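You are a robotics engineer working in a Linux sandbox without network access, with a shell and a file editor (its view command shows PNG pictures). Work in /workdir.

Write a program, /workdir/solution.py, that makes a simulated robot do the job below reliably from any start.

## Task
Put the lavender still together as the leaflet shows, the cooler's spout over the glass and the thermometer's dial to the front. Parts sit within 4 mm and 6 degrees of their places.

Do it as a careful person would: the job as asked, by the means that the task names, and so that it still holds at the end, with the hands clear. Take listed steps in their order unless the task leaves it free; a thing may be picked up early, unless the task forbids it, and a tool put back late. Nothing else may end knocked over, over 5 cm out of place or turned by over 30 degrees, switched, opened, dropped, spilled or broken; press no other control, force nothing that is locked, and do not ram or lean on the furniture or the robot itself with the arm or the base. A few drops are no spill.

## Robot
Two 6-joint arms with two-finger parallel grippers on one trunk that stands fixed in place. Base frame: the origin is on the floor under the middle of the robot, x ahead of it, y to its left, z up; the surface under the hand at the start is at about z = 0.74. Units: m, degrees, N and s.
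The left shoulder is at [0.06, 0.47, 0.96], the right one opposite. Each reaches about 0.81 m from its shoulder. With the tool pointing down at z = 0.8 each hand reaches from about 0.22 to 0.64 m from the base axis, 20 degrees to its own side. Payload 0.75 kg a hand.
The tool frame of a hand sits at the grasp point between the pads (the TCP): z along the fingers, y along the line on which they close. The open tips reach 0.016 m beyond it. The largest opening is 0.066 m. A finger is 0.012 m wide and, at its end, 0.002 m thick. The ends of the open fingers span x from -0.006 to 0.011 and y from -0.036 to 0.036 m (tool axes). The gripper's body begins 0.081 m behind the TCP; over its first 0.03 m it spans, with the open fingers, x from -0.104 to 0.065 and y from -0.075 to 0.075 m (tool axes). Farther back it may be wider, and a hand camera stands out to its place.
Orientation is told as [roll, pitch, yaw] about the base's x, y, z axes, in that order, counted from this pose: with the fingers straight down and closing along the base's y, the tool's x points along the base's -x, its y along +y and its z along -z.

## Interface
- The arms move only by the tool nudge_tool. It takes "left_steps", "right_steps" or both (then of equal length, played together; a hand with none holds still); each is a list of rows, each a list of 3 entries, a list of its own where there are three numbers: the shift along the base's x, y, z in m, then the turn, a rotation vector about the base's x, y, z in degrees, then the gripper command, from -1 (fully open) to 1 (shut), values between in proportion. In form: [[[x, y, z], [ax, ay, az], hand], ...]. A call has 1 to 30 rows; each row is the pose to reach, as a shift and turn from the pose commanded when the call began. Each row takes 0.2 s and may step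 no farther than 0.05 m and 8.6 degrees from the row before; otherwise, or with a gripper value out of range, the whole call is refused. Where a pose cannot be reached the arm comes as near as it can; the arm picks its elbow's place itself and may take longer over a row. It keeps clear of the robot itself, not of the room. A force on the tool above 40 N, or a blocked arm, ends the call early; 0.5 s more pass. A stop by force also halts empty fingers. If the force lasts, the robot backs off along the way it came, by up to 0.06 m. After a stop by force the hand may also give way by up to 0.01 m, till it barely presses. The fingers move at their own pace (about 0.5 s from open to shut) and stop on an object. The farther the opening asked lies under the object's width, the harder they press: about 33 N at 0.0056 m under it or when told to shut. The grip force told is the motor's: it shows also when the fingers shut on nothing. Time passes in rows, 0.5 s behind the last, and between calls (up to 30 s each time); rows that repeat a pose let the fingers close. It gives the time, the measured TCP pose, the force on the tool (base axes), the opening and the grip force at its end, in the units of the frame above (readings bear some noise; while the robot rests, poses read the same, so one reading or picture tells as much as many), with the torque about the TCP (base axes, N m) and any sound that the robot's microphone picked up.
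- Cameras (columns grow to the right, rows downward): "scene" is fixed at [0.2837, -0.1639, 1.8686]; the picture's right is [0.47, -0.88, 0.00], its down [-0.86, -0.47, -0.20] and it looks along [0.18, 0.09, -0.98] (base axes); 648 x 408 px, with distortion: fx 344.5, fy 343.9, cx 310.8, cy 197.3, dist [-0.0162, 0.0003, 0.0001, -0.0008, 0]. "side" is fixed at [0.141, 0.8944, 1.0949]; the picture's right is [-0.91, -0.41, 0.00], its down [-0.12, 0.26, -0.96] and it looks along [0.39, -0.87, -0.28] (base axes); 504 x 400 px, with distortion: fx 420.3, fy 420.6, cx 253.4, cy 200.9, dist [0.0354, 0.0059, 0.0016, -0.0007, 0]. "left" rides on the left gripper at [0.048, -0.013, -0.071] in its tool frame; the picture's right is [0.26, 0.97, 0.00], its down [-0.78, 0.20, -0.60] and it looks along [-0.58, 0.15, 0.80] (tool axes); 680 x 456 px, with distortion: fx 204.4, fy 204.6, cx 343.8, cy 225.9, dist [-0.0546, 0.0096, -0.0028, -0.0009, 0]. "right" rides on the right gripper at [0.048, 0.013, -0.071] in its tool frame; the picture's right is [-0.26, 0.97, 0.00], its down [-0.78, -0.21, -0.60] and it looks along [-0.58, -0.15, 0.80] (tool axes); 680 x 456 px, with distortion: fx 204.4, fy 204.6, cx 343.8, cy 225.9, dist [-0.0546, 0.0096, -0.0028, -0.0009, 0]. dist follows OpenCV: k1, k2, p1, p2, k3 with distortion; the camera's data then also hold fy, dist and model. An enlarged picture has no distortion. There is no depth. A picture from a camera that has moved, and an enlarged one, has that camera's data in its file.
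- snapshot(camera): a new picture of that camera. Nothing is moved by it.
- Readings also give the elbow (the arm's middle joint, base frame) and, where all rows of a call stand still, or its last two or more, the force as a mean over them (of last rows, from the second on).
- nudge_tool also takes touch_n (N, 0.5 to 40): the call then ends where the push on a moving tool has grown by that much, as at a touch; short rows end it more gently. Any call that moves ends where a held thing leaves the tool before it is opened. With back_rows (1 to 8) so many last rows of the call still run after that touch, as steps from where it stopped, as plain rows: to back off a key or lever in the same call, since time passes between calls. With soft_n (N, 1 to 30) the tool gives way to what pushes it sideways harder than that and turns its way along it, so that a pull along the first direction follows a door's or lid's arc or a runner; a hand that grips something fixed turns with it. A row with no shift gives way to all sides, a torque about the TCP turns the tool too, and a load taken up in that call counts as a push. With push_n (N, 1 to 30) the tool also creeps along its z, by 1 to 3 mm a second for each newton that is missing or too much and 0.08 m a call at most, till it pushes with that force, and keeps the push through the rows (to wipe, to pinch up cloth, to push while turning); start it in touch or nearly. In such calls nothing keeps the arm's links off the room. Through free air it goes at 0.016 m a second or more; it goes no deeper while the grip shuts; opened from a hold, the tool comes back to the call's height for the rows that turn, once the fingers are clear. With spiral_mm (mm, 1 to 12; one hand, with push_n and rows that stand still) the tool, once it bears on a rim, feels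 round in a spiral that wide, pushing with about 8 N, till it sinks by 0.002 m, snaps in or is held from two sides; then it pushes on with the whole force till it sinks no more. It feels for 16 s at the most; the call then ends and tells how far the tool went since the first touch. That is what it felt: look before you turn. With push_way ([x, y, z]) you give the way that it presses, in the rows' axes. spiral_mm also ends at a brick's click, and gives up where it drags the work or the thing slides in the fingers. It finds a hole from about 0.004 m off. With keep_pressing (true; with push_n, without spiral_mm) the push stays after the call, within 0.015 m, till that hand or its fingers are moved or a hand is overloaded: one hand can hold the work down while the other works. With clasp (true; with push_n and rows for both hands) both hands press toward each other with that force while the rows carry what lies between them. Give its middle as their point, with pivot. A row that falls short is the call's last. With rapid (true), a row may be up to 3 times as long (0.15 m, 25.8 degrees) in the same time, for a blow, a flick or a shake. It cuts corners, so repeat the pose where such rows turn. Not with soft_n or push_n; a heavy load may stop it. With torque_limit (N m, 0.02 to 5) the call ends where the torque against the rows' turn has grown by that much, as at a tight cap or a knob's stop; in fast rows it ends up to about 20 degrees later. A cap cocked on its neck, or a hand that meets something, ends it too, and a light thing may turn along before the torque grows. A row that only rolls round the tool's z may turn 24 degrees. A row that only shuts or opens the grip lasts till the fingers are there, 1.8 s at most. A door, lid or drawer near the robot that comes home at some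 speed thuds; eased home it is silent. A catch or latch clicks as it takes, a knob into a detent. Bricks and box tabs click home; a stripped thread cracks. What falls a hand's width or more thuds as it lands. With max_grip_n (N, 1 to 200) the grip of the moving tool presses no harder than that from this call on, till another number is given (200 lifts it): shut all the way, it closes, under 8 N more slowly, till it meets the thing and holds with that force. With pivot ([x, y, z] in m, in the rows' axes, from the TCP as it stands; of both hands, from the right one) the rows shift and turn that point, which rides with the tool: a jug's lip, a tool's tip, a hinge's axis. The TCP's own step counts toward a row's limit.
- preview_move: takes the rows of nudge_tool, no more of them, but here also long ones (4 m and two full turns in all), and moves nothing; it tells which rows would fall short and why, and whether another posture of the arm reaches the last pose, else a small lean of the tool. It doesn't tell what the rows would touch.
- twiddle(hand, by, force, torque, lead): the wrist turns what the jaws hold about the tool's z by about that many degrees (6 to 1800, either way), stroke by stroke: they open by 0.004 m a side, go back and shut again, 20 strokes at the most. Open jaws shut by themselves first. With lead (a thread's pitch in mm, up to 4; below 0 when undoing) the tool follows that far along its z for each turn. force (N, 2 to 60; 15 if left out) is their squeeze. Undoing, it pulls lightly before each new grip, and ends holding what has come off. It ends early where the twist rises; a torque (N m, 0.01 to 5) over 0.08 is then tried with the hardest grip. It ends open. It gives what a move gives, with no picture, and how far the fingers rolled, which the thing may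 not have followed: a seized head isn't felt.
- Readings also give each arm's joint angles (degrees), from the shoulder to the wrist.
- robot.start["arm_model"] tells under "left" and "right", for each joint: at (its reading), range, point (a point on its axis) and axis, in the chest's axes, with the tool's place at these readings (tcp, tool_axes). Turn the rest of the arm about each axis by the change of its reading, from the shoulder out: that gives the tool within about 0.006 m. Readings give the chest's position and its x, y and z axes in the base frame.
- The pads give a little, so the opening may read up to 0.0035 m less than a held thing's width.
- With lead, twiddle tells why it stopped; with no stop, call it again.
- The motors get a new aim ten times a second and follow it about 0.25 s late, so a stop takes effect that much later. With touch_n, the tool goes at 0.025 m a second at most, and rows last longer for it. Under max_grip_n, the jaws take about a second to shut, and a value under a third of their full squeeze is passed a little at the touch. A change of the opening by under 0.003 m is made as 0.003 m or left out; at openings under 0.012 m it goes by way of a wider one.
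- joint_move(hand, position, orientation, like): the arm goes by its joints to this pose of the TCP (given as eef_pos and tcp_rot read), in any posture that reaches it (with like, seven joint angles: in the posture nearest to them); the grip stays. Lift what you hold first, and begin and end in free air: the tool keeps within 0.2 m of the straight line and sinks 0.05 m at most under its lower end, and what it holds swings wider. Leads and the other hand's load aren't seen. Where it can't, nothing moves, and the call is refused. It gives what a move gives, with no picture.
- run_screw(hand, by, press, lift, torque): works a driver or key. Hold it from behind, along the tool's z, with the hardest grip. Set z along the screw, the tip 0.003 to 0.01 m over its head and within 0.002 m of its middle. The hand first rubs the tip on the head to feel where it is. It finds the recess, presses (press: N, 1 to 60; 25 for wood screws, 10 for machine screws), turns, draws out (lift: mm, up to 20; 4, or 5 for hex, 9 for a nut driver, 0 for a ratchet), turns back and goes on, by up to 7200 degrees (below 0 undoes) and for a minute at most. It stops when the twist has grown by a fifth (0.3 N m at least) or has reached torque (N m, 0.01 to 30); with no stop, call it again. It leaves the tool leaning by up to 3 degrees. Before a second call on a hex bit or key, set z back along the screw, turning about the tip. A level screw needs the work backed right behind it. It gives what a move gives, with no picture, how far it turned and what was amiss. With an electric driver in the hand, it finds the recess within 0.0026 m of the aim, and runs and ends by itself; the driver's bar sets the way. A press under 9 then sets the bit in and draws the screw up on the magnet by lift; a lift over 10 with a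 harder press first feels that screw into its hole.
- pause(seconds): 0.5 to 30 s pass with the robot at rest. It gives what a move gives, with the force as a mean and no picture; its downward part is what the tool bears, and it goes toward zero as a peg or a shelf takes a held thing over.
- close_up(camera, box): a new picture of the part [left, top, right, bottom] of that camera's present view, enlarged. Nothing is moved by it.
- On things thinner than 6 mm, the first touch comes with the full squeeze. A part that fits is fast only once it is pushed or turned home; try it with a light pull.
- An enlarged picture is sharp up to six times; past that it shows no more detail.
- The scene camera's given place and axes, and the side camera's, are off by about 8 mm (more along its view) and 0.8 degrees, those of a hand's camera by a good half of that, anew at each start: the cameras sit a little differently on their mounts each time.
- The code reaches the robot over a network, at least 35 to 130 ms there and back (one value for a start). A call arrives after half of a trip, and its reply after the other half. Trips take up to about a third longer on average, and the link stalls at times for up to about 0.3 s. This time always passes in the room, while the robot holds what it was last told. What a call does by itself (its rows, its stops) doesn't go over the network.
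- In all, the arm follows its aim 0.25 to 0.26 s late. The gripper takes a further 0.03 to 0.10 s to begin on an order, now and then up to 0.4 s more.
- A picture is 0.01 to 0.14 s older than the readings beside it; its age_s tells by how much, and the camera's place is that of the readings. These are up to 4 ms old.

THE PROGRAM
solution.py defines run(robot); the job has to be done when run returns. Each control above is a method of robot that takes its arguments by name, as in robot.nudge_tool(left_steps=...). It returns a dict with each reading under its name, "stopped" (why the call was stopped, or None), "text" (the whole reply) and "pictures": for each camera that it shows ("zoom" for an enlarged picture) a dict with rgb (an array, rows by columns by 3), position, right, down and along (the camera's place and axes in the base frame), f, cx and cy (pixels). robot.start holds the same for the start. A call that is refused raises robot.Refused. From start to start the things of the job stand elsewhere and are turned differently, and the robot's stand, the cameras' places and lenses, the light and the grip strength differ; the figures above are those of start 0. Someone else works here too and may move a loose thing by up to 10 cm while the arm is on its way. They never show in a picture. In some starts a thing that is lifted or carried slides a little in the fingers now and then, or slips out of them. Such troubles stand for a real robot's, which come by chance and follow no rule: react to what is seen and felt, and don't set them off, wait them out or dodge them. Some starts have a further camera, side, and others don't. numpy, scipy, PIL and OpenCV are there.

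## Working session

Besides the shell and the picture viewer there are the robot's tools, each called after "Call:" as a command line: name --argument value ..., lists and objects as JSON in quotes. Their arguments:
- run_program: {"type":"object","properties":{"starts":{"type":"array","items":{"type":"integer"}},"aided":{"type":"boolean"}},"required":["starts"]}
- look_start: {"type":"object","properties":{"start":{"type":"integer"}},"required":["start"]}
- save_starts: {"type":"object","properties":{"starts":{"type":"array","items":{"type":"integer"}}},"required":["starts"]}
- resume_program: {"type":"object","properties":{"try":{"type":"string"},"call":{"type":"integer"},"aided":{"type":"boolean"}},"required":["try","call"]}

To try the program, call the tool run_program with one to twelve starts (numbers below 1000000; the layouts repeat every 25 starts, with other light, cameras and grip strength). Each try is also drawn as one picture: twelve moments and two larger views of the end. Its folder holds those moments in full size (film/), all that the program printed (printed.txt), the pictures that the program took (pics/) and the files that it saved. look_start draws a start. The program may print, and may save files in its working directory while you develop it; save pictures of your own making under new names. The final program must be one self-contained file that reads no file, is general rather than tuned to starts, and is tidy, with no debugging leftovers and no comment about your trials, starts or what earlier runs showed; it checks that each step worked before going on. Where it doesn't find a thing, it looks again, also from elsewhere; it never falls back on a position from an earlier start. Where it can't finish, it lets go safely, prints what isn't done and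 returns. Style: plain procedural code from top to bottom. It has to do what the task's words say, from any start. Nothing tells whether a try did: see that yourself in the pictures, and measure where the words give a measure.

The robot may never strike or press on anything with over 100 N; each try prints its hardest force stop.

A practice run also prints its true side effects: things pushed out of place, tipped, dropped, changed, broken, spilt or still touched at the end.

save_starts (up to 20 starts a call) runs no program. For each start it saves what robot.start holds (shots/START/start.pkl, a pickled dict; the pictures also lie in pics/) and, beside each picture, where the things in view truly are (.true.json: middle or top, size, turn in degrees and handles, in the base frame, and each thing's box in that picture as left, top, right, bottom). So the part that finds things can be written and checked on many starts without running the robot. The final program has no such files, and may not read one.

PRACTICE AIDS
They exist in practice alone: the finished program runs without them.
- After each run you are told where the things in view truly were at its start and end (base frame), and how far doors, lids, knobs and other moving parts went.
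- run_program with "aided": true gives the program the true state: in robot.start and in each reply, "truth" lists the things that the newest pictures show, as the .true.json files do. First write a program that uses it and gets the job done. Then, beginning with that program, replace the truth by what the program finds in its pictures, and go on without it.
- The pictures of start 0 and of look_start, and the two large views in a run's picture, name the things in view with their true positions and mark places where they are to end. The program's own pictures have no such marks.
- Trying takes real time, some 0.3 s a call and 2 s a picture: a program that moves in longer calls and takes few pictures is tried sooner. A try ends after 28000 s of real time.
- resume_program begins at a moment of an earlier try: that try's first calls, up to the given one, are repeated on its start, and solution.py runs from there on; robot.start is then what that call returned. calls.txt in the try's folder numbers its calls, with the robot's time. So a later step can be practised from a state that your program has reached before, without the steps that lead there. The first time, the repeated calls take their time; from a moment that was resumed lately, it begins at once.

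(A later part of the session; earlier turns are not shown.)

```bash
cd /workdir; grep -n "take dial" -A75 runs/017_start1/log.txt | cut -c1-230 | head -120
```

```text
782:[565 1489s] take dial
783-   plan left 1.3 az-86 t15 r0 -> az-45 t14 r0 None [521.2 321.2 720. ]
784-   opening 66.0 -> 66.0 force 0.1
785-   look224 left boa364:70 res66:87 gla29:42 sto94:32 ped19:49 pot9:85 buc57:64 dia49:77 | tool [-0.1 -0.4 -0.1]
786-       dial at [342.5 -12.7   0.4] tilt 0.7 yaw 0 | est-true [-6.1 -0.7  0.8] foot 20 tilt 0 yaw 0.0
787-   glide miss [ 0.2 -0.6 -2. ] F [3.8, -4.9, -0.2]
788-   settle 0: 0.6,-2.0 -> 0.6,-2.0  trim [0.0, 0.0, 0.0, 0.0, 0.0, 0.0]
789-   look225 left boa392:75 res69:86 gla15:12 sto44:26 ped21:51 buc43:72 dia58:71 | tool [-0.1 -0.1 -0.1]
790-       dial at [342.4 -12.6   0.4] tilt 0.7 yaw -0 | est-true [-6.1 -0.7  0.8] foot 20 tilt 0 yaw 0.0
791-   glide miss [ 0.3  0.3 -0.4] F [-3.1, 5.4, -0.3]
792-   settle 0: 0.5,-0.4 -> 0.5,-0.4  trim [0.0, 0.0, 0.0, 0.0, 0.0, 0.0]
793-   look226 left boa428:82 res70:83 gla6:7 sto4:2 ped17:25 buc64:76 dia68:68 | tool [-0.3 -0.   0.1]
794-       dial at [342.3 -12.8   0.4] tilt 0.6 yaw 0 | est-true [-6.2 -0.9  0.8] foot 20 tilt 0 yaw 0.0
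795-   settle 0: 0.5,-0.3 -> 0.5,-0.3  trim [0.0, 0.0, 0.0, 0.0, 0.0, 0.0]
796-   opening 0.0 -> 10.9 force 30.3
797-   glide miss [ 0.5 -0.4 -2.6] F [4.6, -6.0, -1.4]
798-   look227 left boa399:75 res46:88 gla29:41 sto60:31 ped21:53 buc75:77 dia50:68 | tool [ 0.  -0.1 -0.2] inhand [-0.2  0.5 -0.4] [-0.2 -2.8  1.1]
799-       dial at [343.9 -16.   33.1] tilt 2.7 yaw -1 | est-true [-6.1 -1.   0.4] foot 52 tilt 1 yaw 0.0
800-[576 1529s] put dial
801-   look228 left boa100:55 bur10:38 gla55:53 sto64:40 pot75:72 buc16:70 col55:74 dia49:60 | tool [-0.3 -0.  -0.4] inhand [-0.3  0.1  0.4] [ 0.3  0.4 -0. ]
802-       dial at [522.7 320.1  19.6] tilt 0.5 yaw 45 | est-true [-5.9 -0.8 -0. ] foot 39 tilt 2 yaw 46.0
803-   settle 1: 2.0,4.6 -> 0.2,-1.6  trim [-0.02, -0.03, 0.38, 0.05, -0.49, 0.03]
804-   look229 left boa106:54 bur7:35 gla51:49 sto72:43 pot74:70 buc6:59 col54:73 dia54:61 | tool [-0.1 -0.  -0.3] inhand [-0.1  0.1  0.2] [0.1 0.2 0. ]
805-       dial at [521.2 321.1  12.9] tilt 0.0 yaw 45 | est-true [-5.8 -1.  -0.7] foot 33 tilt 2 yaw 46.0
806-   glide miss [ 0.  -0.3 -1.3] F [-2.9, 0.5, -0.6]
807-   settle 0: 0.3,-1.3 -> 0.3,-1.3  trim [-0.02, -0.03, 0.38, 0.05, -0.49, 0.03]
808-   look230 left boa97:52 bur14:62 gla25:33 sto89:49 pot66:66 dia52:58 | tool [0.3 0.2 0.1] inhand [-0.1  0.1  0.2] [0.1 0.2 0.1]
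809-       dial at [521.4 321.1 -13.3] tilt 0.2 yaw 45 | est-true [-5.4 -0.9 -0.9] foot 7 tilt 1 yaw 46.0
810-   settle 0: 0.3,-1.3 -> 0.3,-1.3  trim [-0.02, -0.03, 0.38, 0.05, -0.49, 0.03]
811-   glide miss [-0.5  0.1  1.4] F [-1.7, -0.4, 1.0]
812-   settle 0: 0.2,0.9 -> 0.2,0.9  trim [-0.02, -0.03, 0.38, 0.05, -0.49, 0.03]
813-   look231 left boa103:47 bur13:66 gla19:23 sto90:50 ped5:2 pot60:63 dia52:58 | tool [ 0.2 -0.2 -0. ] inhand [-0.1  0.1  0.1] [0. 0. 0.]
814-       dial at [521.4 321.1 -20.3] tilt 0.3 yaw 45 | est-true [-5.8 -0.8 -0.9] foot 0 tilt 1 yaw 46.0
815-   lower True
816-   opening 30.0 -> 29.9 force 0.1
817-   glide miss [ 0.1 -0.9 -1.8] F [6.1, -1.2, -0.9]
818-   look232 left boa65:65 gla57:45 sto6:49 pot18:84 buc33:77 dia52:0 | tool [0.1 0.4 0. ]
819-       dial at [521.4 321.2 -20.3] tilt 0.3 yaw 45 | est-true [-26.9  65.3  22.1] foot 0 tilt 90 yaw 199.0
820-   look233 left boa63:67 gla59:46 sto8:50 pot18:85 buc34:78 dia53:0 | tool [0.  0.3 0. ]
821-       dial at [521.4 321.3 -20.2] tilt 0.3 yaw 45 | est-true [-26.9  65.4  22.2] foot 0 tilt 90 yaw 199.0
822-[588 1557s] forget dial
823-   MISHAP 588 the dial is not where it should be
824-[588 1557s] free_hands
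825-   opening 49.9 -> 50.0 force 0.0
826-   glide miss [ 0.  -1.2 -0.3] F [6.4, -1.6, -0.3]
827-   opening 66.0 -> 66.0 force 0.0
828-[592 1565s] take_stock
829-   find dial True dial at [496.5 239.7   3.6] tilt 87.7 yaw -162 | est-true [-6.  -0.  -0.5] foot 0 tilt 90 yaw 199.0
830-[598 1580s] go_to_see
831-   look240 left boa57:78 res9:79 dia27:60 | tool [-0.3  0.3  0.3]
832-       dial at [496.7 239.7   3.1] tilt 88.2 yaw -161 | est-true [-5.7 -0.1 -1.4] foot 0 tilt 90 yaw 199.0
833-   find dial True dial at [495.9 240.7   5.1] tilt 90.0 yaw -162 | est-true [-6.4  0.6 -0.9] foot 0 tilt 90 yaw 199.0
834-[605 1603s] search_with_hands
835-   seated dial False [ -29.8  157.  -262.9]
836-[605 1603s] resting_places dial
837-   MISHAP 605 there is no way to move the dial
838-[605 1687s] free_hands
839-[605 1687s] take_stock
840-   seated dial False [ -29.8  157.  -262.9]
841-[606 1707s] resting_places dial
842-   MISHAP 606 there is no way to move the dial
843-[606 1792s] free_hands
844-[606 1792s] take_stock
845-   seated dial False [ -29.8  157.  -262.9]
846-[607 1804s] resting_places dial
847-   MISHAP 607 there is no way to move the dial
848-[607 1893s] free_hands
849-[607 1893s] take_stock
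850-   seated dial False [ -29.8  157.  -262.9]
851-[608 1904s] resting_places dial
852-   MISHAP 608 there is no way to move the dial
853-[608 1985s] free_hands
854-[608 1985s] take_stock
855-   seated dial False [ -29.8  157.  -262.9]
856-[609 1996s] resting_places dial
857-   MISHAP 609 there is no way to move the dial
```

```bash
cd /workdir && grep -n "take sieve" -A40 runs/017_start22/log.txt | cut -c1-230 | head -60; tail -22 runs/017_start22/calls.txt | cut -c1-200
```

```text
352:[262 633s] take sieve
353-   plan right 0.9 az19 t9 r0 -> az30 t10 r0 None [310. -20. 740.]
354-   look116 right res12:88 pip45:85 sie116:48 | tool [ 0.1 -0.1  0.1]
355-       sieve at [ 522.1 -492.4   -0. ] tilt 0.0 yaw 0 | est-true [ 4.1 -2.4 -0.2] foot 0 tilt 0 yaw -10.0
356-   glide miss [-0.9 -0.9 -1.5] F [-0.8, -0.7, -1.2]
357-   settle 0: 1.3,-1.4 -> 1.3,-1.4  trim [0.0, 0.0, 0.0, 0.0, 0.0, 0.0]
358-   look117 right res13:88 pip48:87 sie126:53 | tool [ 0.  -0.1  0.3]
359-       sieve at [ 522.1 -492.4   -0. ] tilt 0.0 yaw 0 | est-true [ 4.1 -2.4 -0.2] foot 0 tilt 0 yaw -10.0
360-   glide miss [-1.9 -1.4 -1.3] F [-4.8, 0.1, -1.1]
361-   settle 1: 2.3,-1.3 -> 0.6,0.0  trim [0.04, -0.02, -0.05, 0.06, -0.04, -0.07]
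362-   look118 right res14:87 pip55:85 sie142:61 | tool [-0.1  0.   0.1]
363-       sieve at [ 522.3 -492.3   -0. ] tilt 0.0 yaw 0 | est-true [ 4.3 -2.3 -0.2] foot 0 tilt 0 yaw -10.0
364-   settle 0: 0.3,0.1 -> 0.3,0.1  trim [0.04, -0.02, -0.05, 0.06, -0.04, -0.07]
365-   opening 0.0 -> 10.8 force 23.9
366-   glide miss [ 1.7 -0.1 -0.3] F [4.0, -0.6, -2.2]
367-   look119 right res6:87 sie122:72 | tool [ 0. -0.  0.] inhand [-0.1 -0.3  0.1] [-0.1  0.   0. ]
368-       sieve at [ 524.5 -492.5   34.7] tilt 0.3 yaw -0 | est-true [ 4.4 -1.6 -0.5] foot 35 tilt 0 yaw -10.0
369-[273 659s] put sieve
370-   look120 right boa42:55 bur9:44 sto61:57 pot36:84 col42:74 sie123:75 | tool [-0.6 -0.2 -0.3] inhand [ 0.  -0.1  0. ] [-0.1 -0.   0. ]
371-       sieve at [308.8 -19.5  40.6] tilt 0.2 yaw 10 | est-true [ 4.8 -1.7 -0.6] foot 40 tilt 1 yaw 0.0
372-   glide miss [-0.9  0.4  0.7] F [-1.8, -2.9, -1.4]
373-   settle 0: 0.9,0.7 -> 0.9,0.7  trim [0.04, -0.02, -0.05, 0.06, -0.04, -0.07]
374-   look121 right boa46:50 bur7:47 sto58:56 pot31:87 col38:71 sie125:72 | tool [-0.2  0.  -0.1] inhand [-0.  0.  0.] [ 0.1  0.1 -0. ]
375-       sieve at [308.9 -19.6  35.6] tilt 0.2 yaw 10 | est-true [ 3.9 -1.6 -0.6] foot 36 tilt 0 yaw 0.0
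376-   glide miss [-1.1  0.5  1.2] F [-2.8, -5.7, -1.3]
377-   settle 0: 1.2,1.2 -> 1.2,1.2  trim [0.04, -0.02, -0.05, 0.06, -0.04, -0.07]
378-   look122 right boa43:53 bur10:54 sto72:62 pot29:85 sie123:60 | tool [-0.3  0.1  0.1] inhand [-0.1 -0.   0.1] [ 0.   0.2 -0. ]
379-       sieve at [308.4 -19.7   9.2] tilt 0.4 yaw 10 | est-true [ 3.6 -1.5 -0. ] foot 9 tilt 0 yaw 0.0
380-   settle 0: 1.6,1.2 -> 1.6,1.2  trim [0.04, -0.02, -0.05, 0.06, -0.04, -0.07]
381-   glide miss [-0.9  1.   2.7] F [-3.4, -7.5, 0.4]
382-   settle 1: 1.4,2.3 -> 0.7,0.9  trim [0.01, 0.03, 0.02, 0.02, -0.17, -0.07]
383-   look123 right boa42:55 bur11:75 sto80:63 pot27:84 sie125:59 | tool [-0.1 -0.3 -0. ] inhand [-0.1 -0.   0. ] [-0.1  0.3  0. ]
384-       sieve at [309.7 -19.7  -0.2] tilt 0.3 yaw 10 | est-true [ 3.9 -1.7 -0.4] foot 0 tilt 0 yaw 0.0
385-   lower True
386-   opening 32.0 -> 31.7 force 0.2
387-   glide miss [ 0.6  0.6 -2.3] F [2.6, 4.9, -0.4]
388-   look124 right boa66:60 bur8:40 sto64:62 pot72:81 col43:76 dom31:69 sie118:48 | tool [-0.2 -0.1 -0.1]
389-       sieve at [310.1 -19.7   0.4] tilt 0.5 yaw 10 | est-true [ 3.8 -1.7  0.2] foot 0 tilt 0 yaw 0.0
390-   seated sieve False [-225.  -103.7 -154.4]
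391-[286 692s] take_stock
392-   seated sieve False [-225.  -103.7 -154.4]
393:[287 693s] take sieve
394-   plan left 1.6 az-99 t34 r0 -> az-59 t35 r0 column [535.   83.6 895.4]
395-   opening 66.0 -> 65.8 force 0.0
396-   look126 left boa421:80 res5:82 gla98:52 ped39:49 buc105:67 coi22:77 sie120:58 | tool [-0.8  0.4  0.2]
397-       sieve at [309.2 -20.2  -0.1] tilt 0.3 yaw 10 | est-true [ 3.2 -2.  -0.3] foot 0 tilt 0 yaw 0.0
398-   glide miss [-1.4 -1.7  1.2] F [1.7, -2.0, -0.1]
399-   settle 1: 2.2,1.2 -> 1.3,0.6  trim [0.06, 0.0, 0.07, -0.03, -0.05, -0.02]
400-   look127 left boa106:50 res5:86 gla106:57 ped37:35 buc65:71 pip2:69 sie131:59 | tool [0.  0.2 0. ]
401-       sieve at [309.3 -20.6  -0.3] tilt 0.4 yaw 10 | est-true [ 3.4 -2.4 -0.5] foot 0 tilt 0 yaw 0.0
402-   glide miss [ 1.5  0.  -0.3] F [1.1, -1.5, -0.4]
403-   settle 2: 1.5,-0.3 -> 1.0,0.6  trim [0.02, -0.03, 0.04, -0.06, 0.0, 0.09]
404-   look128 left boa88:36 gla57:40 ped23:25 buc62:70 pip1:18 sie148:60 | tool [-0.2 -0.1 -0.5]
405-       sieve at [309.1 -20.6  -0.3] tilt 0.6 yaw 10 | est-true [ 3.2 -2.3 -0.5] foot 0 tilt 0 yaw 0.0
406-   settle 1: 1.2,0.1 -> 0.7,-1.1  trim [0.04, -0.07, 0.16, -0.27, -0.03, 0.24]
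407-   opening 0.0 -> 10.8 force 23.5
408-   glide miss [-0.5  0.1 -1.3] F [2.4, -3.1, -2.1]
409-   look129 left boa103:47 res5:88 gla107:58 ped37:33 buc140:73 coi5:83 pip1:74 sie143:63 | tool [-0.1  0.   0.2] inhand [-0.4 -0.  -0.2] [ 0.  -0.2 -0. ]
410-       sieve at [308.3 -20.8  34. ] tilt 0.8 yaw 10 | est-true [ 3.5 -1.4 -0.2] foot 34 tilt 1 yaw 0.0
411-[302 723s] put sieve
300 543.0 s nudge_tool
301 545.7 s nudge_tool
302 545.8 s snapshot
303 548.8 s nudge_tool
304 553.1 s joint_move
305 554.8 s nudge_tool
306 558.2 s nudge_tool
307 560.2 s nudge_tool
308 562.1 s nudge_tool
309 562.2 s snapshot
310 563.9 s nudge_tool
311 565.6 s nudge_tool
312 567.2 s nudge_tool
313 568.8 s nudge_tool
314 570.5 s nudge_tool
315 572.1 s nudge_tool
316 573.7 s nudge_tool
317 575.3 s nudge_tool
318 576.9 s nudge_tool
319 578.5 s nudge_tool
320 580.2 s nudge_tool
321 581.8 s nudge_tool
```

```bash
cd /workdir && sed -n 411,450p runs/017_start22/log.txt | cut -c1-230; for s in 1 3; do echo; echo "== $s"; awk '/take coil/{p=1} /take sieve/{p=0} p' runs/017_start$s/log.txt | grep -v "^   settle" | cut -c1-200 | head -90; done
```

```text
[302 723s] put sieve
   STOPPED nudge_tool stopped in row 7 (left hand): the held thing left the tool; the commanded pose is now the measured one | t: 548.8 left_eef_pos: [0.3226, -0.0145, 0.8918] left_tcp_rot: [-4.6, -35.2, -92
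[304 730s] forget sieve
   MISHAP 304 the sieve slipped out of the fingers
[304 730s] free_hands
   opening 20.0 -> 19.9 force 0.0
   glide miss [-1.  -0.3 -2.1] F [3.5, -3.5, -1.5]
   opening 66.0 -> 66.0 force 0.0
[308 737s] take_stock
[309 738s] free_hands
   opening 66.0 -> 66.0 force 0.1
[310 740s] free_hands
   opening 66.0 -> 66.0 force 0.1
[311 741s] free_hands
   opening 66.0 -> 66.0 force 0.0
[312 743s] free_hands
   opening 66.0 -> 66.0 force 0.1
[313 744s] free_hands
   opening 66.0 -> 66.0 force 0.1
[314 745s] free_hands
   opening 66.0 -> 66.0 force 0.0
[315 747s] free_hands
   opening 66.0 -> 66.0 force 0.1
[316 748s] free_hands
   opening 66.0 -> 66.0 force 0.1
[317 749s] free_hands
   opening 66.0 -> 66.0 force 0.1
[318 751s] free_hands
   opening 66.0 -> 66.0 force 0.0
[319 752s] free_hands
   opening 66.0 -> 66.0 force 0.1
[320 754s] free_hands
   opening 66.0 -> 66.0 force 0.0

== 1
[256 608s] take coil
   plan right 1.5 az88 t45 r0 -> az89 t45 r0 bucket [525.  -81.9 835.4]
   look111 right boa146:76 gla88:66 ped28:58 buc20:76 sie81:54 coi98:72 | tool [ 0.  -0.6 -0.7]
       coil at [ 407.6 -243.5    0.2] tilt 0.0 yaw -2 | est-true [-5.4  1.5  0.7] foot 0 tilt 0 yaw -33.0
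   seated coil False [-118.4 -161.1  -94.2]
[260 622s] take_stock
   seated coil False [-118.4 -161.1  -94.2]
[261 625s] resting_places coil
[261 632s] take coil
   plan right 0.8 az-167 t14 r0 -> az-100 t14 r0 None [ 520. -320.  740.]
   look113 right boa43:73 res45:88 sie66:57 pip22:69 dia29:67 coi104:74 | tool [-0.2  0.   0. ]
       coil at [ 407.7 -244.     0. ] tilt 0.2 yaw -158 | est-true [-5.2  1.2  0.5] foot 0 tilt 0 yaw -33.0
   glide miss [-0.6  0.6 -1.4] F [-0.2, -0.3, -1.3]
   look114 right boa32:68 res45:88 sie75:59 dia30:66 coi107:72 | tool [ 0.1 -0.3 -0.2]
       coil at [ 407.8 -243.9   -0.2] tilt 0.1 yaw -158 | est-true [-5.1  1.1  0.3] foot 0 tilt 0 yaw -33.0
   glide miss [-1.2 -0.1 -1.1] F [-3.1, -1.1, 0.4]
   look115 right boa17:73 res43:88 sie86:60 dia17:59 coi110:74 | tool [ 0.1 -0.   0. ]
       coil at [ 407.6 -244.    -0.3] tilt 0.3 yaw -158 | est-true [-5.2  1.1  0.2] foot 0 tilt 0 yaw -33.0
   opening 0.0 -> 21.8 force 30.5
   glide miss [-1.4 -0.7 -3.9] F [4.0, 3.2, -3.4]
   look116 right boa78:62 res39:88 bur9:15 sto35:12 sie72:55 dia32:63 coi101:79 | tool [-0.2  0.1 -0.1] inhand [ 0.4 -0.5 -1. ] [-0.7 -0.4  1.1]
       coil at [ 405.4 -244.8   31.9] tilt 0.6 yaw -159 | est-true [-6.1  1.1  0.4] foot 31 tilt 1 yaw -33.0
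[271 660s] put coil
   look117 right boa47:69 res57:89 ped14:42 buc52:66 sie12:15 pip140:84 coi95:75 | tool [-0.1 -0.2 -0.1] inhand [ 0.3  0.  -0.3] [ 0.1 -0.5 -0.3]
       coil at [ 520.5 -318.1   40.1] tilt 0.8 yaw -90 | est-true [-5.8  2.2  1.6] foot 39 tilt 0 yaw 37.0
   glide miss [-0.2 -0.2  1.4] F [-2.0, -1.4, -1.6]
   look118 right boa43:71 res56:88 ped16:41 buc52:66 sie13:9 pip147:82 coi102:75 | tool [0.  0.1 0.3] inhand [ 0.1  0.  -0.2] [ 0.1 -0.1 -0.3]
       coil at [ 519.8 -319.9   36.9] tilt 0.2 yaw -90 | est-true [-5.3  1.9  1.4] foot 35 tilt 0 yaw 37.0
   glide miss [-0.7  0.2 -1.8] F [-5.6, -2.9, -3.4]
   look119 right boa38:65 res66:88 ped19:31 buc14:85 pip125:78 coi97:75 | tool [-0.  -0.3 -0.2] inhand [ 0.1 -0.  -0.1] [ 0.1 -0.3  0. ]
       coil at [ 518.6 -319.9    6.2] tilt 0.4 yaw -90 | est-true [-5.1  1.9  1.7] foot 4 tilt 1 yaw 36.0
   glide miss [ 0.3 -0.4  2.9] F [-4.3, -1.9, 3.1]
   look120 right boa40:62 res68:87 ped20:35 buc16:85 pip120:79 coi92:74 | tool [-0.1 -0.2  0.1] inhand [ 0.   0.  -0.1] [-0.  -0.6  0.1]
       coil at [ 521.5 -319.2    1.6] tilt 0.6 yaw -90 | est-true [-4.9  1.3  1.1] foot 0 tilt 0 yaw 36.0
   lower True
   opening 42.0 -> 41.8 force 0.0
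   glide miss [-0.  -0.5 -6.4] F [7.9, 3.9, -1.4]
   look121 right boa69:68 res51:89 gla20:49 ped22:51 buc100:67 sie12:13 pip113:82 coi91:70 | tool [-0.1  0.1  0. ]
       coil at [ 521.  -319.7   -0.1] tilt 0.3 yaw -90 | est-true [-5.1  1.   0.4] foot 0 tilt 0 yaw 36.0
   seated coil False [  -5.3 -237.6  -95.1]
[284 694s] take_stock
   seated coil False [  -5.3 -237.6  -95.1]
[285 696s] take coil
   plan right 1.5 az-39 t29 r0 -> az49 t30 r0 bucket [525.2 -82.2 835.1]
   look123 right res66:86 sie84:55 pip36:70 dia48:73 coi108:76 | tool [0.1 0.  0.1]
       coil at [ 520.8 -319.6    0.1] tilt 0.2 yaw -90 | est-true [-5.4  1.5  0.6] foot 0 tilt 0 yaw 36.0
   glide miss [ 0.2  0.3 -0.9] F [0.1, -0.3, -1.6]
   look124 right res61:85 sie93:56 pip35:79 dia54:76 coi118:71 | tool [ 0.1  0.1 -0.2]
       coil at [ 520.7 -319.3    0.4] tilt 0.4 yaw -89 | est-true [-5.6  1.9  0.9] foot 0 tilt 0 yaw 36.0
   glide miss [-0.7  0.9 -0.3] F [-0.8, 0.3, -0.8]
   look125 right res47:85 sie105:56 pip38:80 dia31:72 coi183:46 | tool [ 0.1  0.2 -0. ]
       coil at [ 520.6 -319.2    0.3] tilt 0.8 yaw -89 | est-true [-5.9  2.3  0.8] foot 0 tilt 0 yaw 36.0
   opening 0.0 -> 21.8 force 30.4
   glide miss [ 0.4  0.9 -2.6] F [7.9, 5.1, -2.7]
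   look126 right res64:86 sie95:56 dia51:76 coi169:50 | tool [ 0.1  0.1 -0. ] inhand [-1.  -0.5  0.5] [-0.7  0.4 -0.9]
       coil at [ 520.9 -318.3   32.8] tilt 0.1 yaw -88 | est-true [-5.2  1.6  0.3] foot 32 tilt 0 yaw 36.0
[296 720s] put coil
   look127 right boa79:68 res194:88 sto42:23 pot65:71 buc50:62 col67:47 pip62:76 dia32:68 coi146:42 | tool [-0.1 -0.2  0.1] inhand [-3.7 -0.6  6. ] [-1.1  4.2 -3.2]
       coil at [528.7 -84.  186. ] tilt 3.9 yaw 3 | est-true [-3.8  3.2 -2.6] foot 188 tilt 0 yaw 124.0
   look128 right boa55:51 res194:88 bur1:0 sto53:22 pot70:74 buc48:60 col66:43 dom3:87 pip62:80 dia32:73 coi161:47 | tool [-0.3 -0.2  0. ] inhand [-1.6 -0.9  0.2] [-2.3  2.2 -0.7]
       coil at [520.3 -82.3 190. ] tilt 2.0 yaw 2 | est-true [-3.8  2.6 -2.5] foot 189 tilt 5 yaw 120.0
   glide miss [-0.1 -0.7  3.8] F [-3.2, -1.1, -2.3]
   look129 right boa128:72 res99:88 bur2:62 sto55:44 pot71:80 buc102:66 col36:45 pip63:75 dia33:74 coi30:60 | tool [ 0.1  0.1 -0.1] inhand [ 0.1  0.  -0.3] [ 0.1 -0.2  0.1]
       coil at [524.7 -81.7 107.5] tilt 0.8 yaw -0 | est-true [-3.9  2.9 -2. ] foot 106 tilt 7 yaw 119.0
   glide miss [ 0.2 -0.1  2. ] F [4.4, 3.4, -0.9]
   look130 right boa158:71 res96:88 bur4:47 sto55:40 pot67:77 buc110:63 col25:42 pip63:80 dia34:74 coi28:63 | tool [0.2 0.1 0.2] inhand [ 0.3 -0.1  2.5] [ 1.5 -5.6 -0. ]
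       coil at [535.6 -76.1  95.3] tilt 6.5 yaw -1 | est-true [ 1.4  6.  -2.5] foot 95 tilt 7 yaw 119.0
   lower True
   opening 42.0 -> 41.8 force 0.0
   glide miss [ 0.   0.5 -0.1] F [3.5, 2.4, -0.1]
   look131 right boa81:64 res90:88 bur2:16 sto50:35 pot73:78 buc92:65 col43:51 dom3:85 pip63:71 dia32:72 coi30:71 | tool [-0.3 -0.3 -0.1]
       coil at [535.7 -76.4  95.4] tilt 6.2 yaw -0 | est-true [-1.1  4.5  0.6] foot 95 tilt 0 yaw 124.0
   seated coil False [10.6  5.7  0.1]
[315 772s] take_stock
   seated coil False [10.6  5.7  0.1]
[316 773s] take coil
   plan right 0.4 az38 t36 r0 -> az39 t30 r0 bucket [525.1 -82.1 835.3]
   look133 right boa46:55 res93:88 bur3:24 sto49:32 pot82:76 buc82:69 col54:53 dom2:88 pip66:81 dia31:71 coi33:63 | tool [0.2 0.4 0.3]
       coil at [535.4 -76.8  95.5] tilt 6.0 yaw -0 | est-true [-1.2  4.3  0.8] foot 95 tilt 0 yaw 124.0
   glide miss [-0.5 -0.2 -2.1] F [-3.8, -3.6, -3.6]
   look134 right boa93:66 res93:88 bur1:17 sto47:42 pot82:79 buc93:65 col41:45 pip65:71 dia32:67 coi36:64 | tool [-0.3 -0.2 -0.1]
       coil at [535.6 -77.3  95.7] tilt 6.1 yaw 0 | est-true [-1.3  4.   0.9] foot 95 tilt 0 yaw 124.0
   glide miss [ 0.2 -0.1  0.5] F [-2.0, -2.8, -2.0]
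   look135 right boa122:69 res97:88 bur2:21 sto54:41 pot64:76 buc99:66 col22:72 pip64:79 dia34:74 coi41:62 | tool [0.4 0.1 0.1]
       coil at [535.2 -77.4  95.4] tilt 6.4 yaw -0 | est-true [-1.9  3.8  0.5] foot 95 tilt 0 yaw 124.0
   opening 0.0 -> 21.8 force 29.6
   glide miss [-0.2  0.5  0.7] F [3.2, 2.8, -0.8]
   look136 right boa27:47 res185:88 sto28:12 pot70:74 buc49:58 col72:50 dom3:88 pip68:82 dia31:71 coi188:56 | tool [-0.2 -0.1  0.2] inhand [ 0.2 -0.1  1.2] [-2.6  7.5 -1.9]
       coil at [524.8 -82.9 184.5] tilt 1.1 yaw 3 | est-true [-6.5  1.8 -2. ] foot 186 tilt 0 yaw 124.0
[329 799s] put coil

== 3
[222 549s] take coil
   plan right 1.4 az-32 t35 r0 -> az20 t35 r0 bucket [533.9 -86.3 835.3]
   look102 right res60:87 sie69:49 dia50:69 coi119:76 | tool [ 0.4 -0.2 -0.1]
       coil at [ 424.9 -363.6   -0.1] tilt 0.0 yaw -52 | est-true [ 4.9 -1.6  0.4] foot 0 tilt 0 yaw -6.0
   seated coil False [-110.8 -276.7  -95.1]
[225 560s] take_stock
   seated coil False [-110.8 -276.7  -95.1]
[226 562s] take coil
   plan right 1.5 az-45 t35 r0 -> az30 t35 r0 bucket [534.  -86.2 835.3]
   look104 right res73:88 sie55:54 pip16:64 coi103:75 | tool [ 0.  -0.2  0. ]
       coil at [ 425.1 -363.5   -0. ] tilt 0.2 yaw -76 | est-true [ 5.  -1.4  0.5] foot 0 tilt 0 yaw -6.0
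   glide miss [-0.6  0.1 -0.8] F [0.1, 0.9, -1.6]
   look105 right res73:88 sie53:55 pip7:55 coi140:62 | tool [ 0.   0.1 -0.2]
       coil at [ 425.1 -363.3    0. ] tilt 0.3 yaw -76 | est-true [ 4.9 -1.2  0.5] foot 0 tilt 0 yaw -6.0
   glide miss [0.5 0.1 0.6] F [2.1, 0.9, -0.4]
   look106 right res77:88 sie42:52 coi215:53 | tool [ 0.2 -0.2  0.1]
       coil at [ 425.1 -363.2   -0.3] tilt 0.2 yaw -75 | est-true [ 5.  -1.1  0.2] foot 0 tilt 0 yaw -6.0
   opening 0.0 -> 22.0 force 32.8
   glide miss [-0.2  0.3 -0.6] F [1.9, 2.1, -2.9]
   look107 right res79:88 sie35:44 pip49:79 coi209:53 | tool [0.1 0.  0. ] inhand [-0.  -0.2  0.4] [-0.6  0.2 -0.7]
       coil at [ 424.6 -363.1   33.8] tilt 0.1 yaw -74 | est-true [ 5.7 -1.  -0.7] foot 34 tilt 0 yaw -5.0
[235 580s] put coil
   look108 right boa19:62 res72:88 sto18:20 pot58:73 buc38:63 col94:49 dom5:86 pip76:78 dia27:80 coi171:52 | tool [-0.3  0.1  0.5] inhand [ 0.3 -0.1  0.7] [-0.3  0.7 -0.2]
       coil at [533.3 -85.9 194.2] tilt 0.4 yaw 1 | est-true [ 2.6 -1.   0.7] foot 193 tilt 1 yaw 71.0
   glide miss [ 0.2  1.2 -1.7] F [9.2, 8.6, 0.4]
   look109 right boa23:56 res74:87 sto20:16 pot62:69 buc44:63 col91:51 dom7:85 pip77:81 dia27:79 coi174:53 | tool [-0.3  0.1  0.3] inhand [-0.1 -0.1  0.3] [-0.2  0.5 -0.2]
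       coil at [533.2 -84.7 184. ] tilt 0.4 yaw 1 | est-true [ 2.5 -1.7  0.5] foot 183 tilt 1 yaw 71.0
   glide miss [ 0.6 -0.4  0.7] F [0.1, 0.1, -2.1]
   look110 right boa117:67 res77:86 bur3:18 sto47:32 pot108:78 buc114:65 col75:66 pip80:80 dia29:72 coi40:61 | tool [-0.2  0.3  0.1] inhand [ 0.  -0.  -0.2] [-0.4  1.3  0.3]
       coil at [530.2 -85.8 106. ] tilt 1.4 yaw 0 | est-true [ 1.5 -1.7 -0.5] foot 105 tilt 1 yaw 71.0
   glide miss [0.5 1.2 6. ] F [3.9, 3.4, 0.9]
   look111 right boa125:69 res76:87 sto49:27 pot109:77 buc109:69 col73:68 pip83:82 dia33:66 coi40:58 | tool [-0.2 -0.1 -0.1] inhand [ 0.1  0.  -0.3] [-0.3  0.7  0.3]
       coil at [533.6 -84.9 100.6] tilt 0.2 yaw 1 | est-true [ 0.7 -1.1  0.1] foot 98 tilt 4 yaw 71.0
   lower False
   glide miss [ 0.8 -0.4 -0.6] F [-2.6, -2.4, -4.9]
   look112 right boa103:71 res78:87 sto38:22 pot94:76 buc105:69 col78:68 pip81:81 dia29:71 coi40:60 | tool [-0.3  0.1  0.3] inhand [-0. -0. -0.] [-0.2  0.   0.2]
       coil at [533.6 -86.  108.4] tilt 0.3 yaw 0 | est-true [ 0.8 -1.2 -0.1] foot 106 tilt 3 yaw 71.0
   look113 right boa107:70 res75:87 sto41:26 pot97:77 buc106:67 col76:71 pip79:82 dia30:71 coi40:59 | tool [ 0.1 -0.   0.1] inhand [-0.1 -0.   0.1] [-0.1  0.1  0.1]
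       coil at [534.  -86.1 107.1] tilt 0.1 yaw 0 | est-true [ 1.  -1.2 -0.4] foot 105 tilt 4 yaw 71.0
   glide miss [1.4 0.7 6. ] F [-0.4, -2.0, 0.9]
   look114 right boa113:72 res78:88 sto42:28 pot105:79 buc107:33 col76:70 pip85:80 dia31:69 coi38:59 | tool [-0.5  0.2 -0.2] inhand [-0.1 -0.  -0. ] [ 0.1 -0.3  0. ]
       coil at [536.5 -84.3 100.1] tilt 1.2 yaw 1 | est-true [ 0.4 -1.6 -0.4] foot 97 tilt 5 yaw 72.0
   lower False
   glide miss [-0.1  0.7  0.3] F [2.8, 3.6, -1.4]
   look115 right boa101:72 res77:87 sto39:25 pot96:78 buc102:71 col78:67 pip78:82 dia29:75 coi39:61 | tool [0.4 0.1 0.3] inhand [0.1 0.  0. ] [ 0.   0.2 -0. ]
       coil at [534.2 -84.9 109.5] tilt 0.2 yaw 0 | est-true [ 1.  -1.9  0. ] foot 107 tilt 4 yaw 71.0
   look116 right boa107:68 res79:86 sto37:22 pot95:75 buc104:69 col75:70 pip80:81 dia31:69 coi34:66 | tool [-0.2 -0.1  0.1] inhand [-2.2 -0.3  3. ] [ 1.7 -6.  -0.6]
       coil at [548.9 -82.2 106.8] tilt 6.4 yaw -0 | est-true [ 9.3  1.6 -1. ] foot 105 tilt 4 yaw 71.0
   glide miss [-0.   0.5  0.6] F [1.1, 1.7, -1.5]
   glide miss [1.1 0.6 4.7] F [-1.2, -1.0, -1.0]
   look117 right boa131:68 res74:87 bur3:15 sto73:35 pot106:78 buc115:63 col65:69 pip79:81 dia28:73 coi34:63 | tool [0.1 0.3 0.2] inhand [ 0.6 -0.  -0.3] [-0.3 -0.2  0. ]
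       coil at [537.5 -83.6  99.2] tilt 1.1 yaw 0 | est-true [ 9.9  2.5 -1.3] foot 98 tilt 4 yaw 72.0
   lower False
   glide miss [ 0.2  0.3 -1.8] F [0.4, 0.4, -3.8]
   look118 right boa126:66 res75:87 sto74:29 pot101:76 buc115:66 col69:66 pip80:83 dia29:69 coi34:65 | tool [-0.2 -0.2 -0.2] inhand [ 0.2  0.  -0. ] [-0.1  0.2  0.3]
       coil at [533.9 -85.7 106.9] tilt 0.3 yaw 0 | est-true [ 9.1  2.3 -1.6] foot 105 tilt 5 yaw 72.0
   look119 right boa138:66 res71:86 bur2:16 sto79:29 pot101:77 buc116:67 col68:65 dom1:31 pip79:81 dia28:67 coi34:63 | tool [ 0.   0.3 -0. ] inhand [-0.8  0.   0.2] [0.1 2.1 0.1]
       coil at [529.5 -85.8 104.9] tilt 1.9 yaw 0 | est-true [ 8.   1.1 -1.6] foot 103 tilt 4 yaw 72.0
   glide miss [-0.2  0.4  5.9] F [1.4, 1.7, -0.8]
   look120 right boa139:66 res77:87 bur3:11 sto76:32 pot105:79 buc111:66 col67:66 pip79:78 dia30:66 coi33:59 | tool [0.  0.2 0.2] inhand [-0.7 -0.   0.4] [0.2 1.7 0. ]
       coil at [531.4 -85.6 100.2] tilt 1.1 yaw 0 | est-true [ 8.3  0.9 -1.3] foot 100 tilt 3 yaw 72.0
   lower False
   glide miss [ 1.1 -0.7 -1.9] F [8.5, 6.5, -1.2]
   look121 right boa123:66 res80:87 bur3:7 sto59:34 pot105:78 buc113:69 col68:66 pip80:80 dia30:70 coi31:57 | tool [-0.1  0.1  0. ] inhand [-0.3 -0.   0.2] [0.1 0.6 0.2]
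       coil at [532.3 -86.  107.1] tilt 0.4 yaw -0 | est-true [ 8.6  1.2 -1.4] foot 107 tilt 1 yaw 73.0
   look122 right boa121:68 res81:87 bur3:17 sto62:36 pot103:78 buc116:67 col67:65 pip81:79 dia30:67 coi30:60 | tool [-0.2  0.1  0. ] inhand [-0.2  0.   0.3] [0.1 0.2 0. ]
       coil at [532.  -87.6 106.8] tilt 0.1 yaw 0 | est-true [ 8.9  1.5 -0.7] foot 107 tilt 1 yaw 73.0
   glide miss [0.3 0.3 6.2] F [-3.2, -2.9, -1.3]
   look123 right boa134:70 res84:87 bur3:43 sto63:34 pot101:79 buc117:68 col67:65 pip82:81 dia29:66 coi30:59 | tool [-0.1  0.2  0. ] inhand [-0.1 -0.   0. ] [ 0.2  0.6 -0.1]
       coil at [532.1 -87.5 100.6] tilt 0.1 yaw 0 | est-true [ 9.   1.6 -0.9] foot 101 tilt 1 yaw 73.0
   lower False
   glide miss [ 0.7  1.1 -0.4] F [7.9, 6.2, -1.8]
   glide miss [ 0.1  0.3 -3.1] F [2.8, 2.3, -3.4]
   MISHAP 295 the coil does not go down
[295 738s] free_hands
[295 738s] put coil
   look124 right res85:88 sie27:43 pip67:79 coi214:58 | tool [ 0.  -0.1  0.1] inhand [-0.1 -0.   0.1] [-0.5  5.   0.6]
       coil at [ 420.5 -356.    40.4] tilt 5.2 yaw -76 | est-true [ 5.9 -3.1 -1.3] foot 41 tilt 1 yaw -3.0
   glide miss [-0.4 -0.6 -0.5] F [1.1, 1.7, -1.8]
   look125 right res92:88 sie28:30 pip76:80 coi214:60 | tool [ 0.  -0.3 -0.1] inhand [-0.  0.  0.] [0.2 0.  0.1]
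       coil at [ 424.2 -364.8   34.4] tilt 0.3 yaw -76 | est-true [ 6.4 -3.6 -1.1] foot 33 tilt 4 yaw -3.0
   glide miss [-0.3  0.  -0.3] F [0.7, 1.1, -3.1]
   look126 right res89:88 sie46:53 pip57:81 coi205:59 | tool [ 0.1  0.  -0.1] inhand [-0.1  0.1  0.3] [0.1 0.1 0.1]
       coil at [ 424.6 -363.5    7.4] tilt 0.2 yaw -76 | est-true [ 6.7 -3.6 -1.1] foot 6 tilt 4 yaw -3.0
   glide miss [0.8 0.1 1.8] F [-1.4, -0.2, 0.3]
   look127 right res89:88 sie46:56 pip49:80 coi215:59 | tool [-0.1 -0.2 -0.1] inhand [ 0.  0. -0.] [0.2 0.1 0. ]
       coil at [ 425.2 -363.8    0.1] tilt 0.2 yaw -76 | est-true [ 6.4 -3.7 -1.4] foot -1 tilt 4 yaw -3.0
   lower True
   opening 42.0 -> 41.8 force 0.1
   glide miss [-0.5  0.1 -1.1] F [0.7, -0.7, -1.5]
```

```bash
cd /workdir && ls && wc -l src/* && cat build.sh
```

```text
__pycache__
build.sh
dev
old
pics
runs
shots
solution.py
src
start0
v
   73 src/00_head.py
   80 src/10_shapes.py
  166 src/20_mesh.py
  152 src/30_match.py
   78 src/40_arm.py
  315 src/50_belief.py
  197 src/60_plan.py
  146 src/70_move.py
  215 src/75_look.py
  175 src/80_handle.py
  136 src/85_job.py
   16 src/90_run.py
 1749 total
#!/bin/bash
# build.sh [final] : concatenates src into solution.py (with dev hooks unless final)
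cd /workdir
if [ "$1" = final ]; then cat src/*.py > solution.py; else cat src/*.py dev/hooks.py $@ > solution.py; fi
python3 -m py_compile solution.py && wc -l solution.py
```

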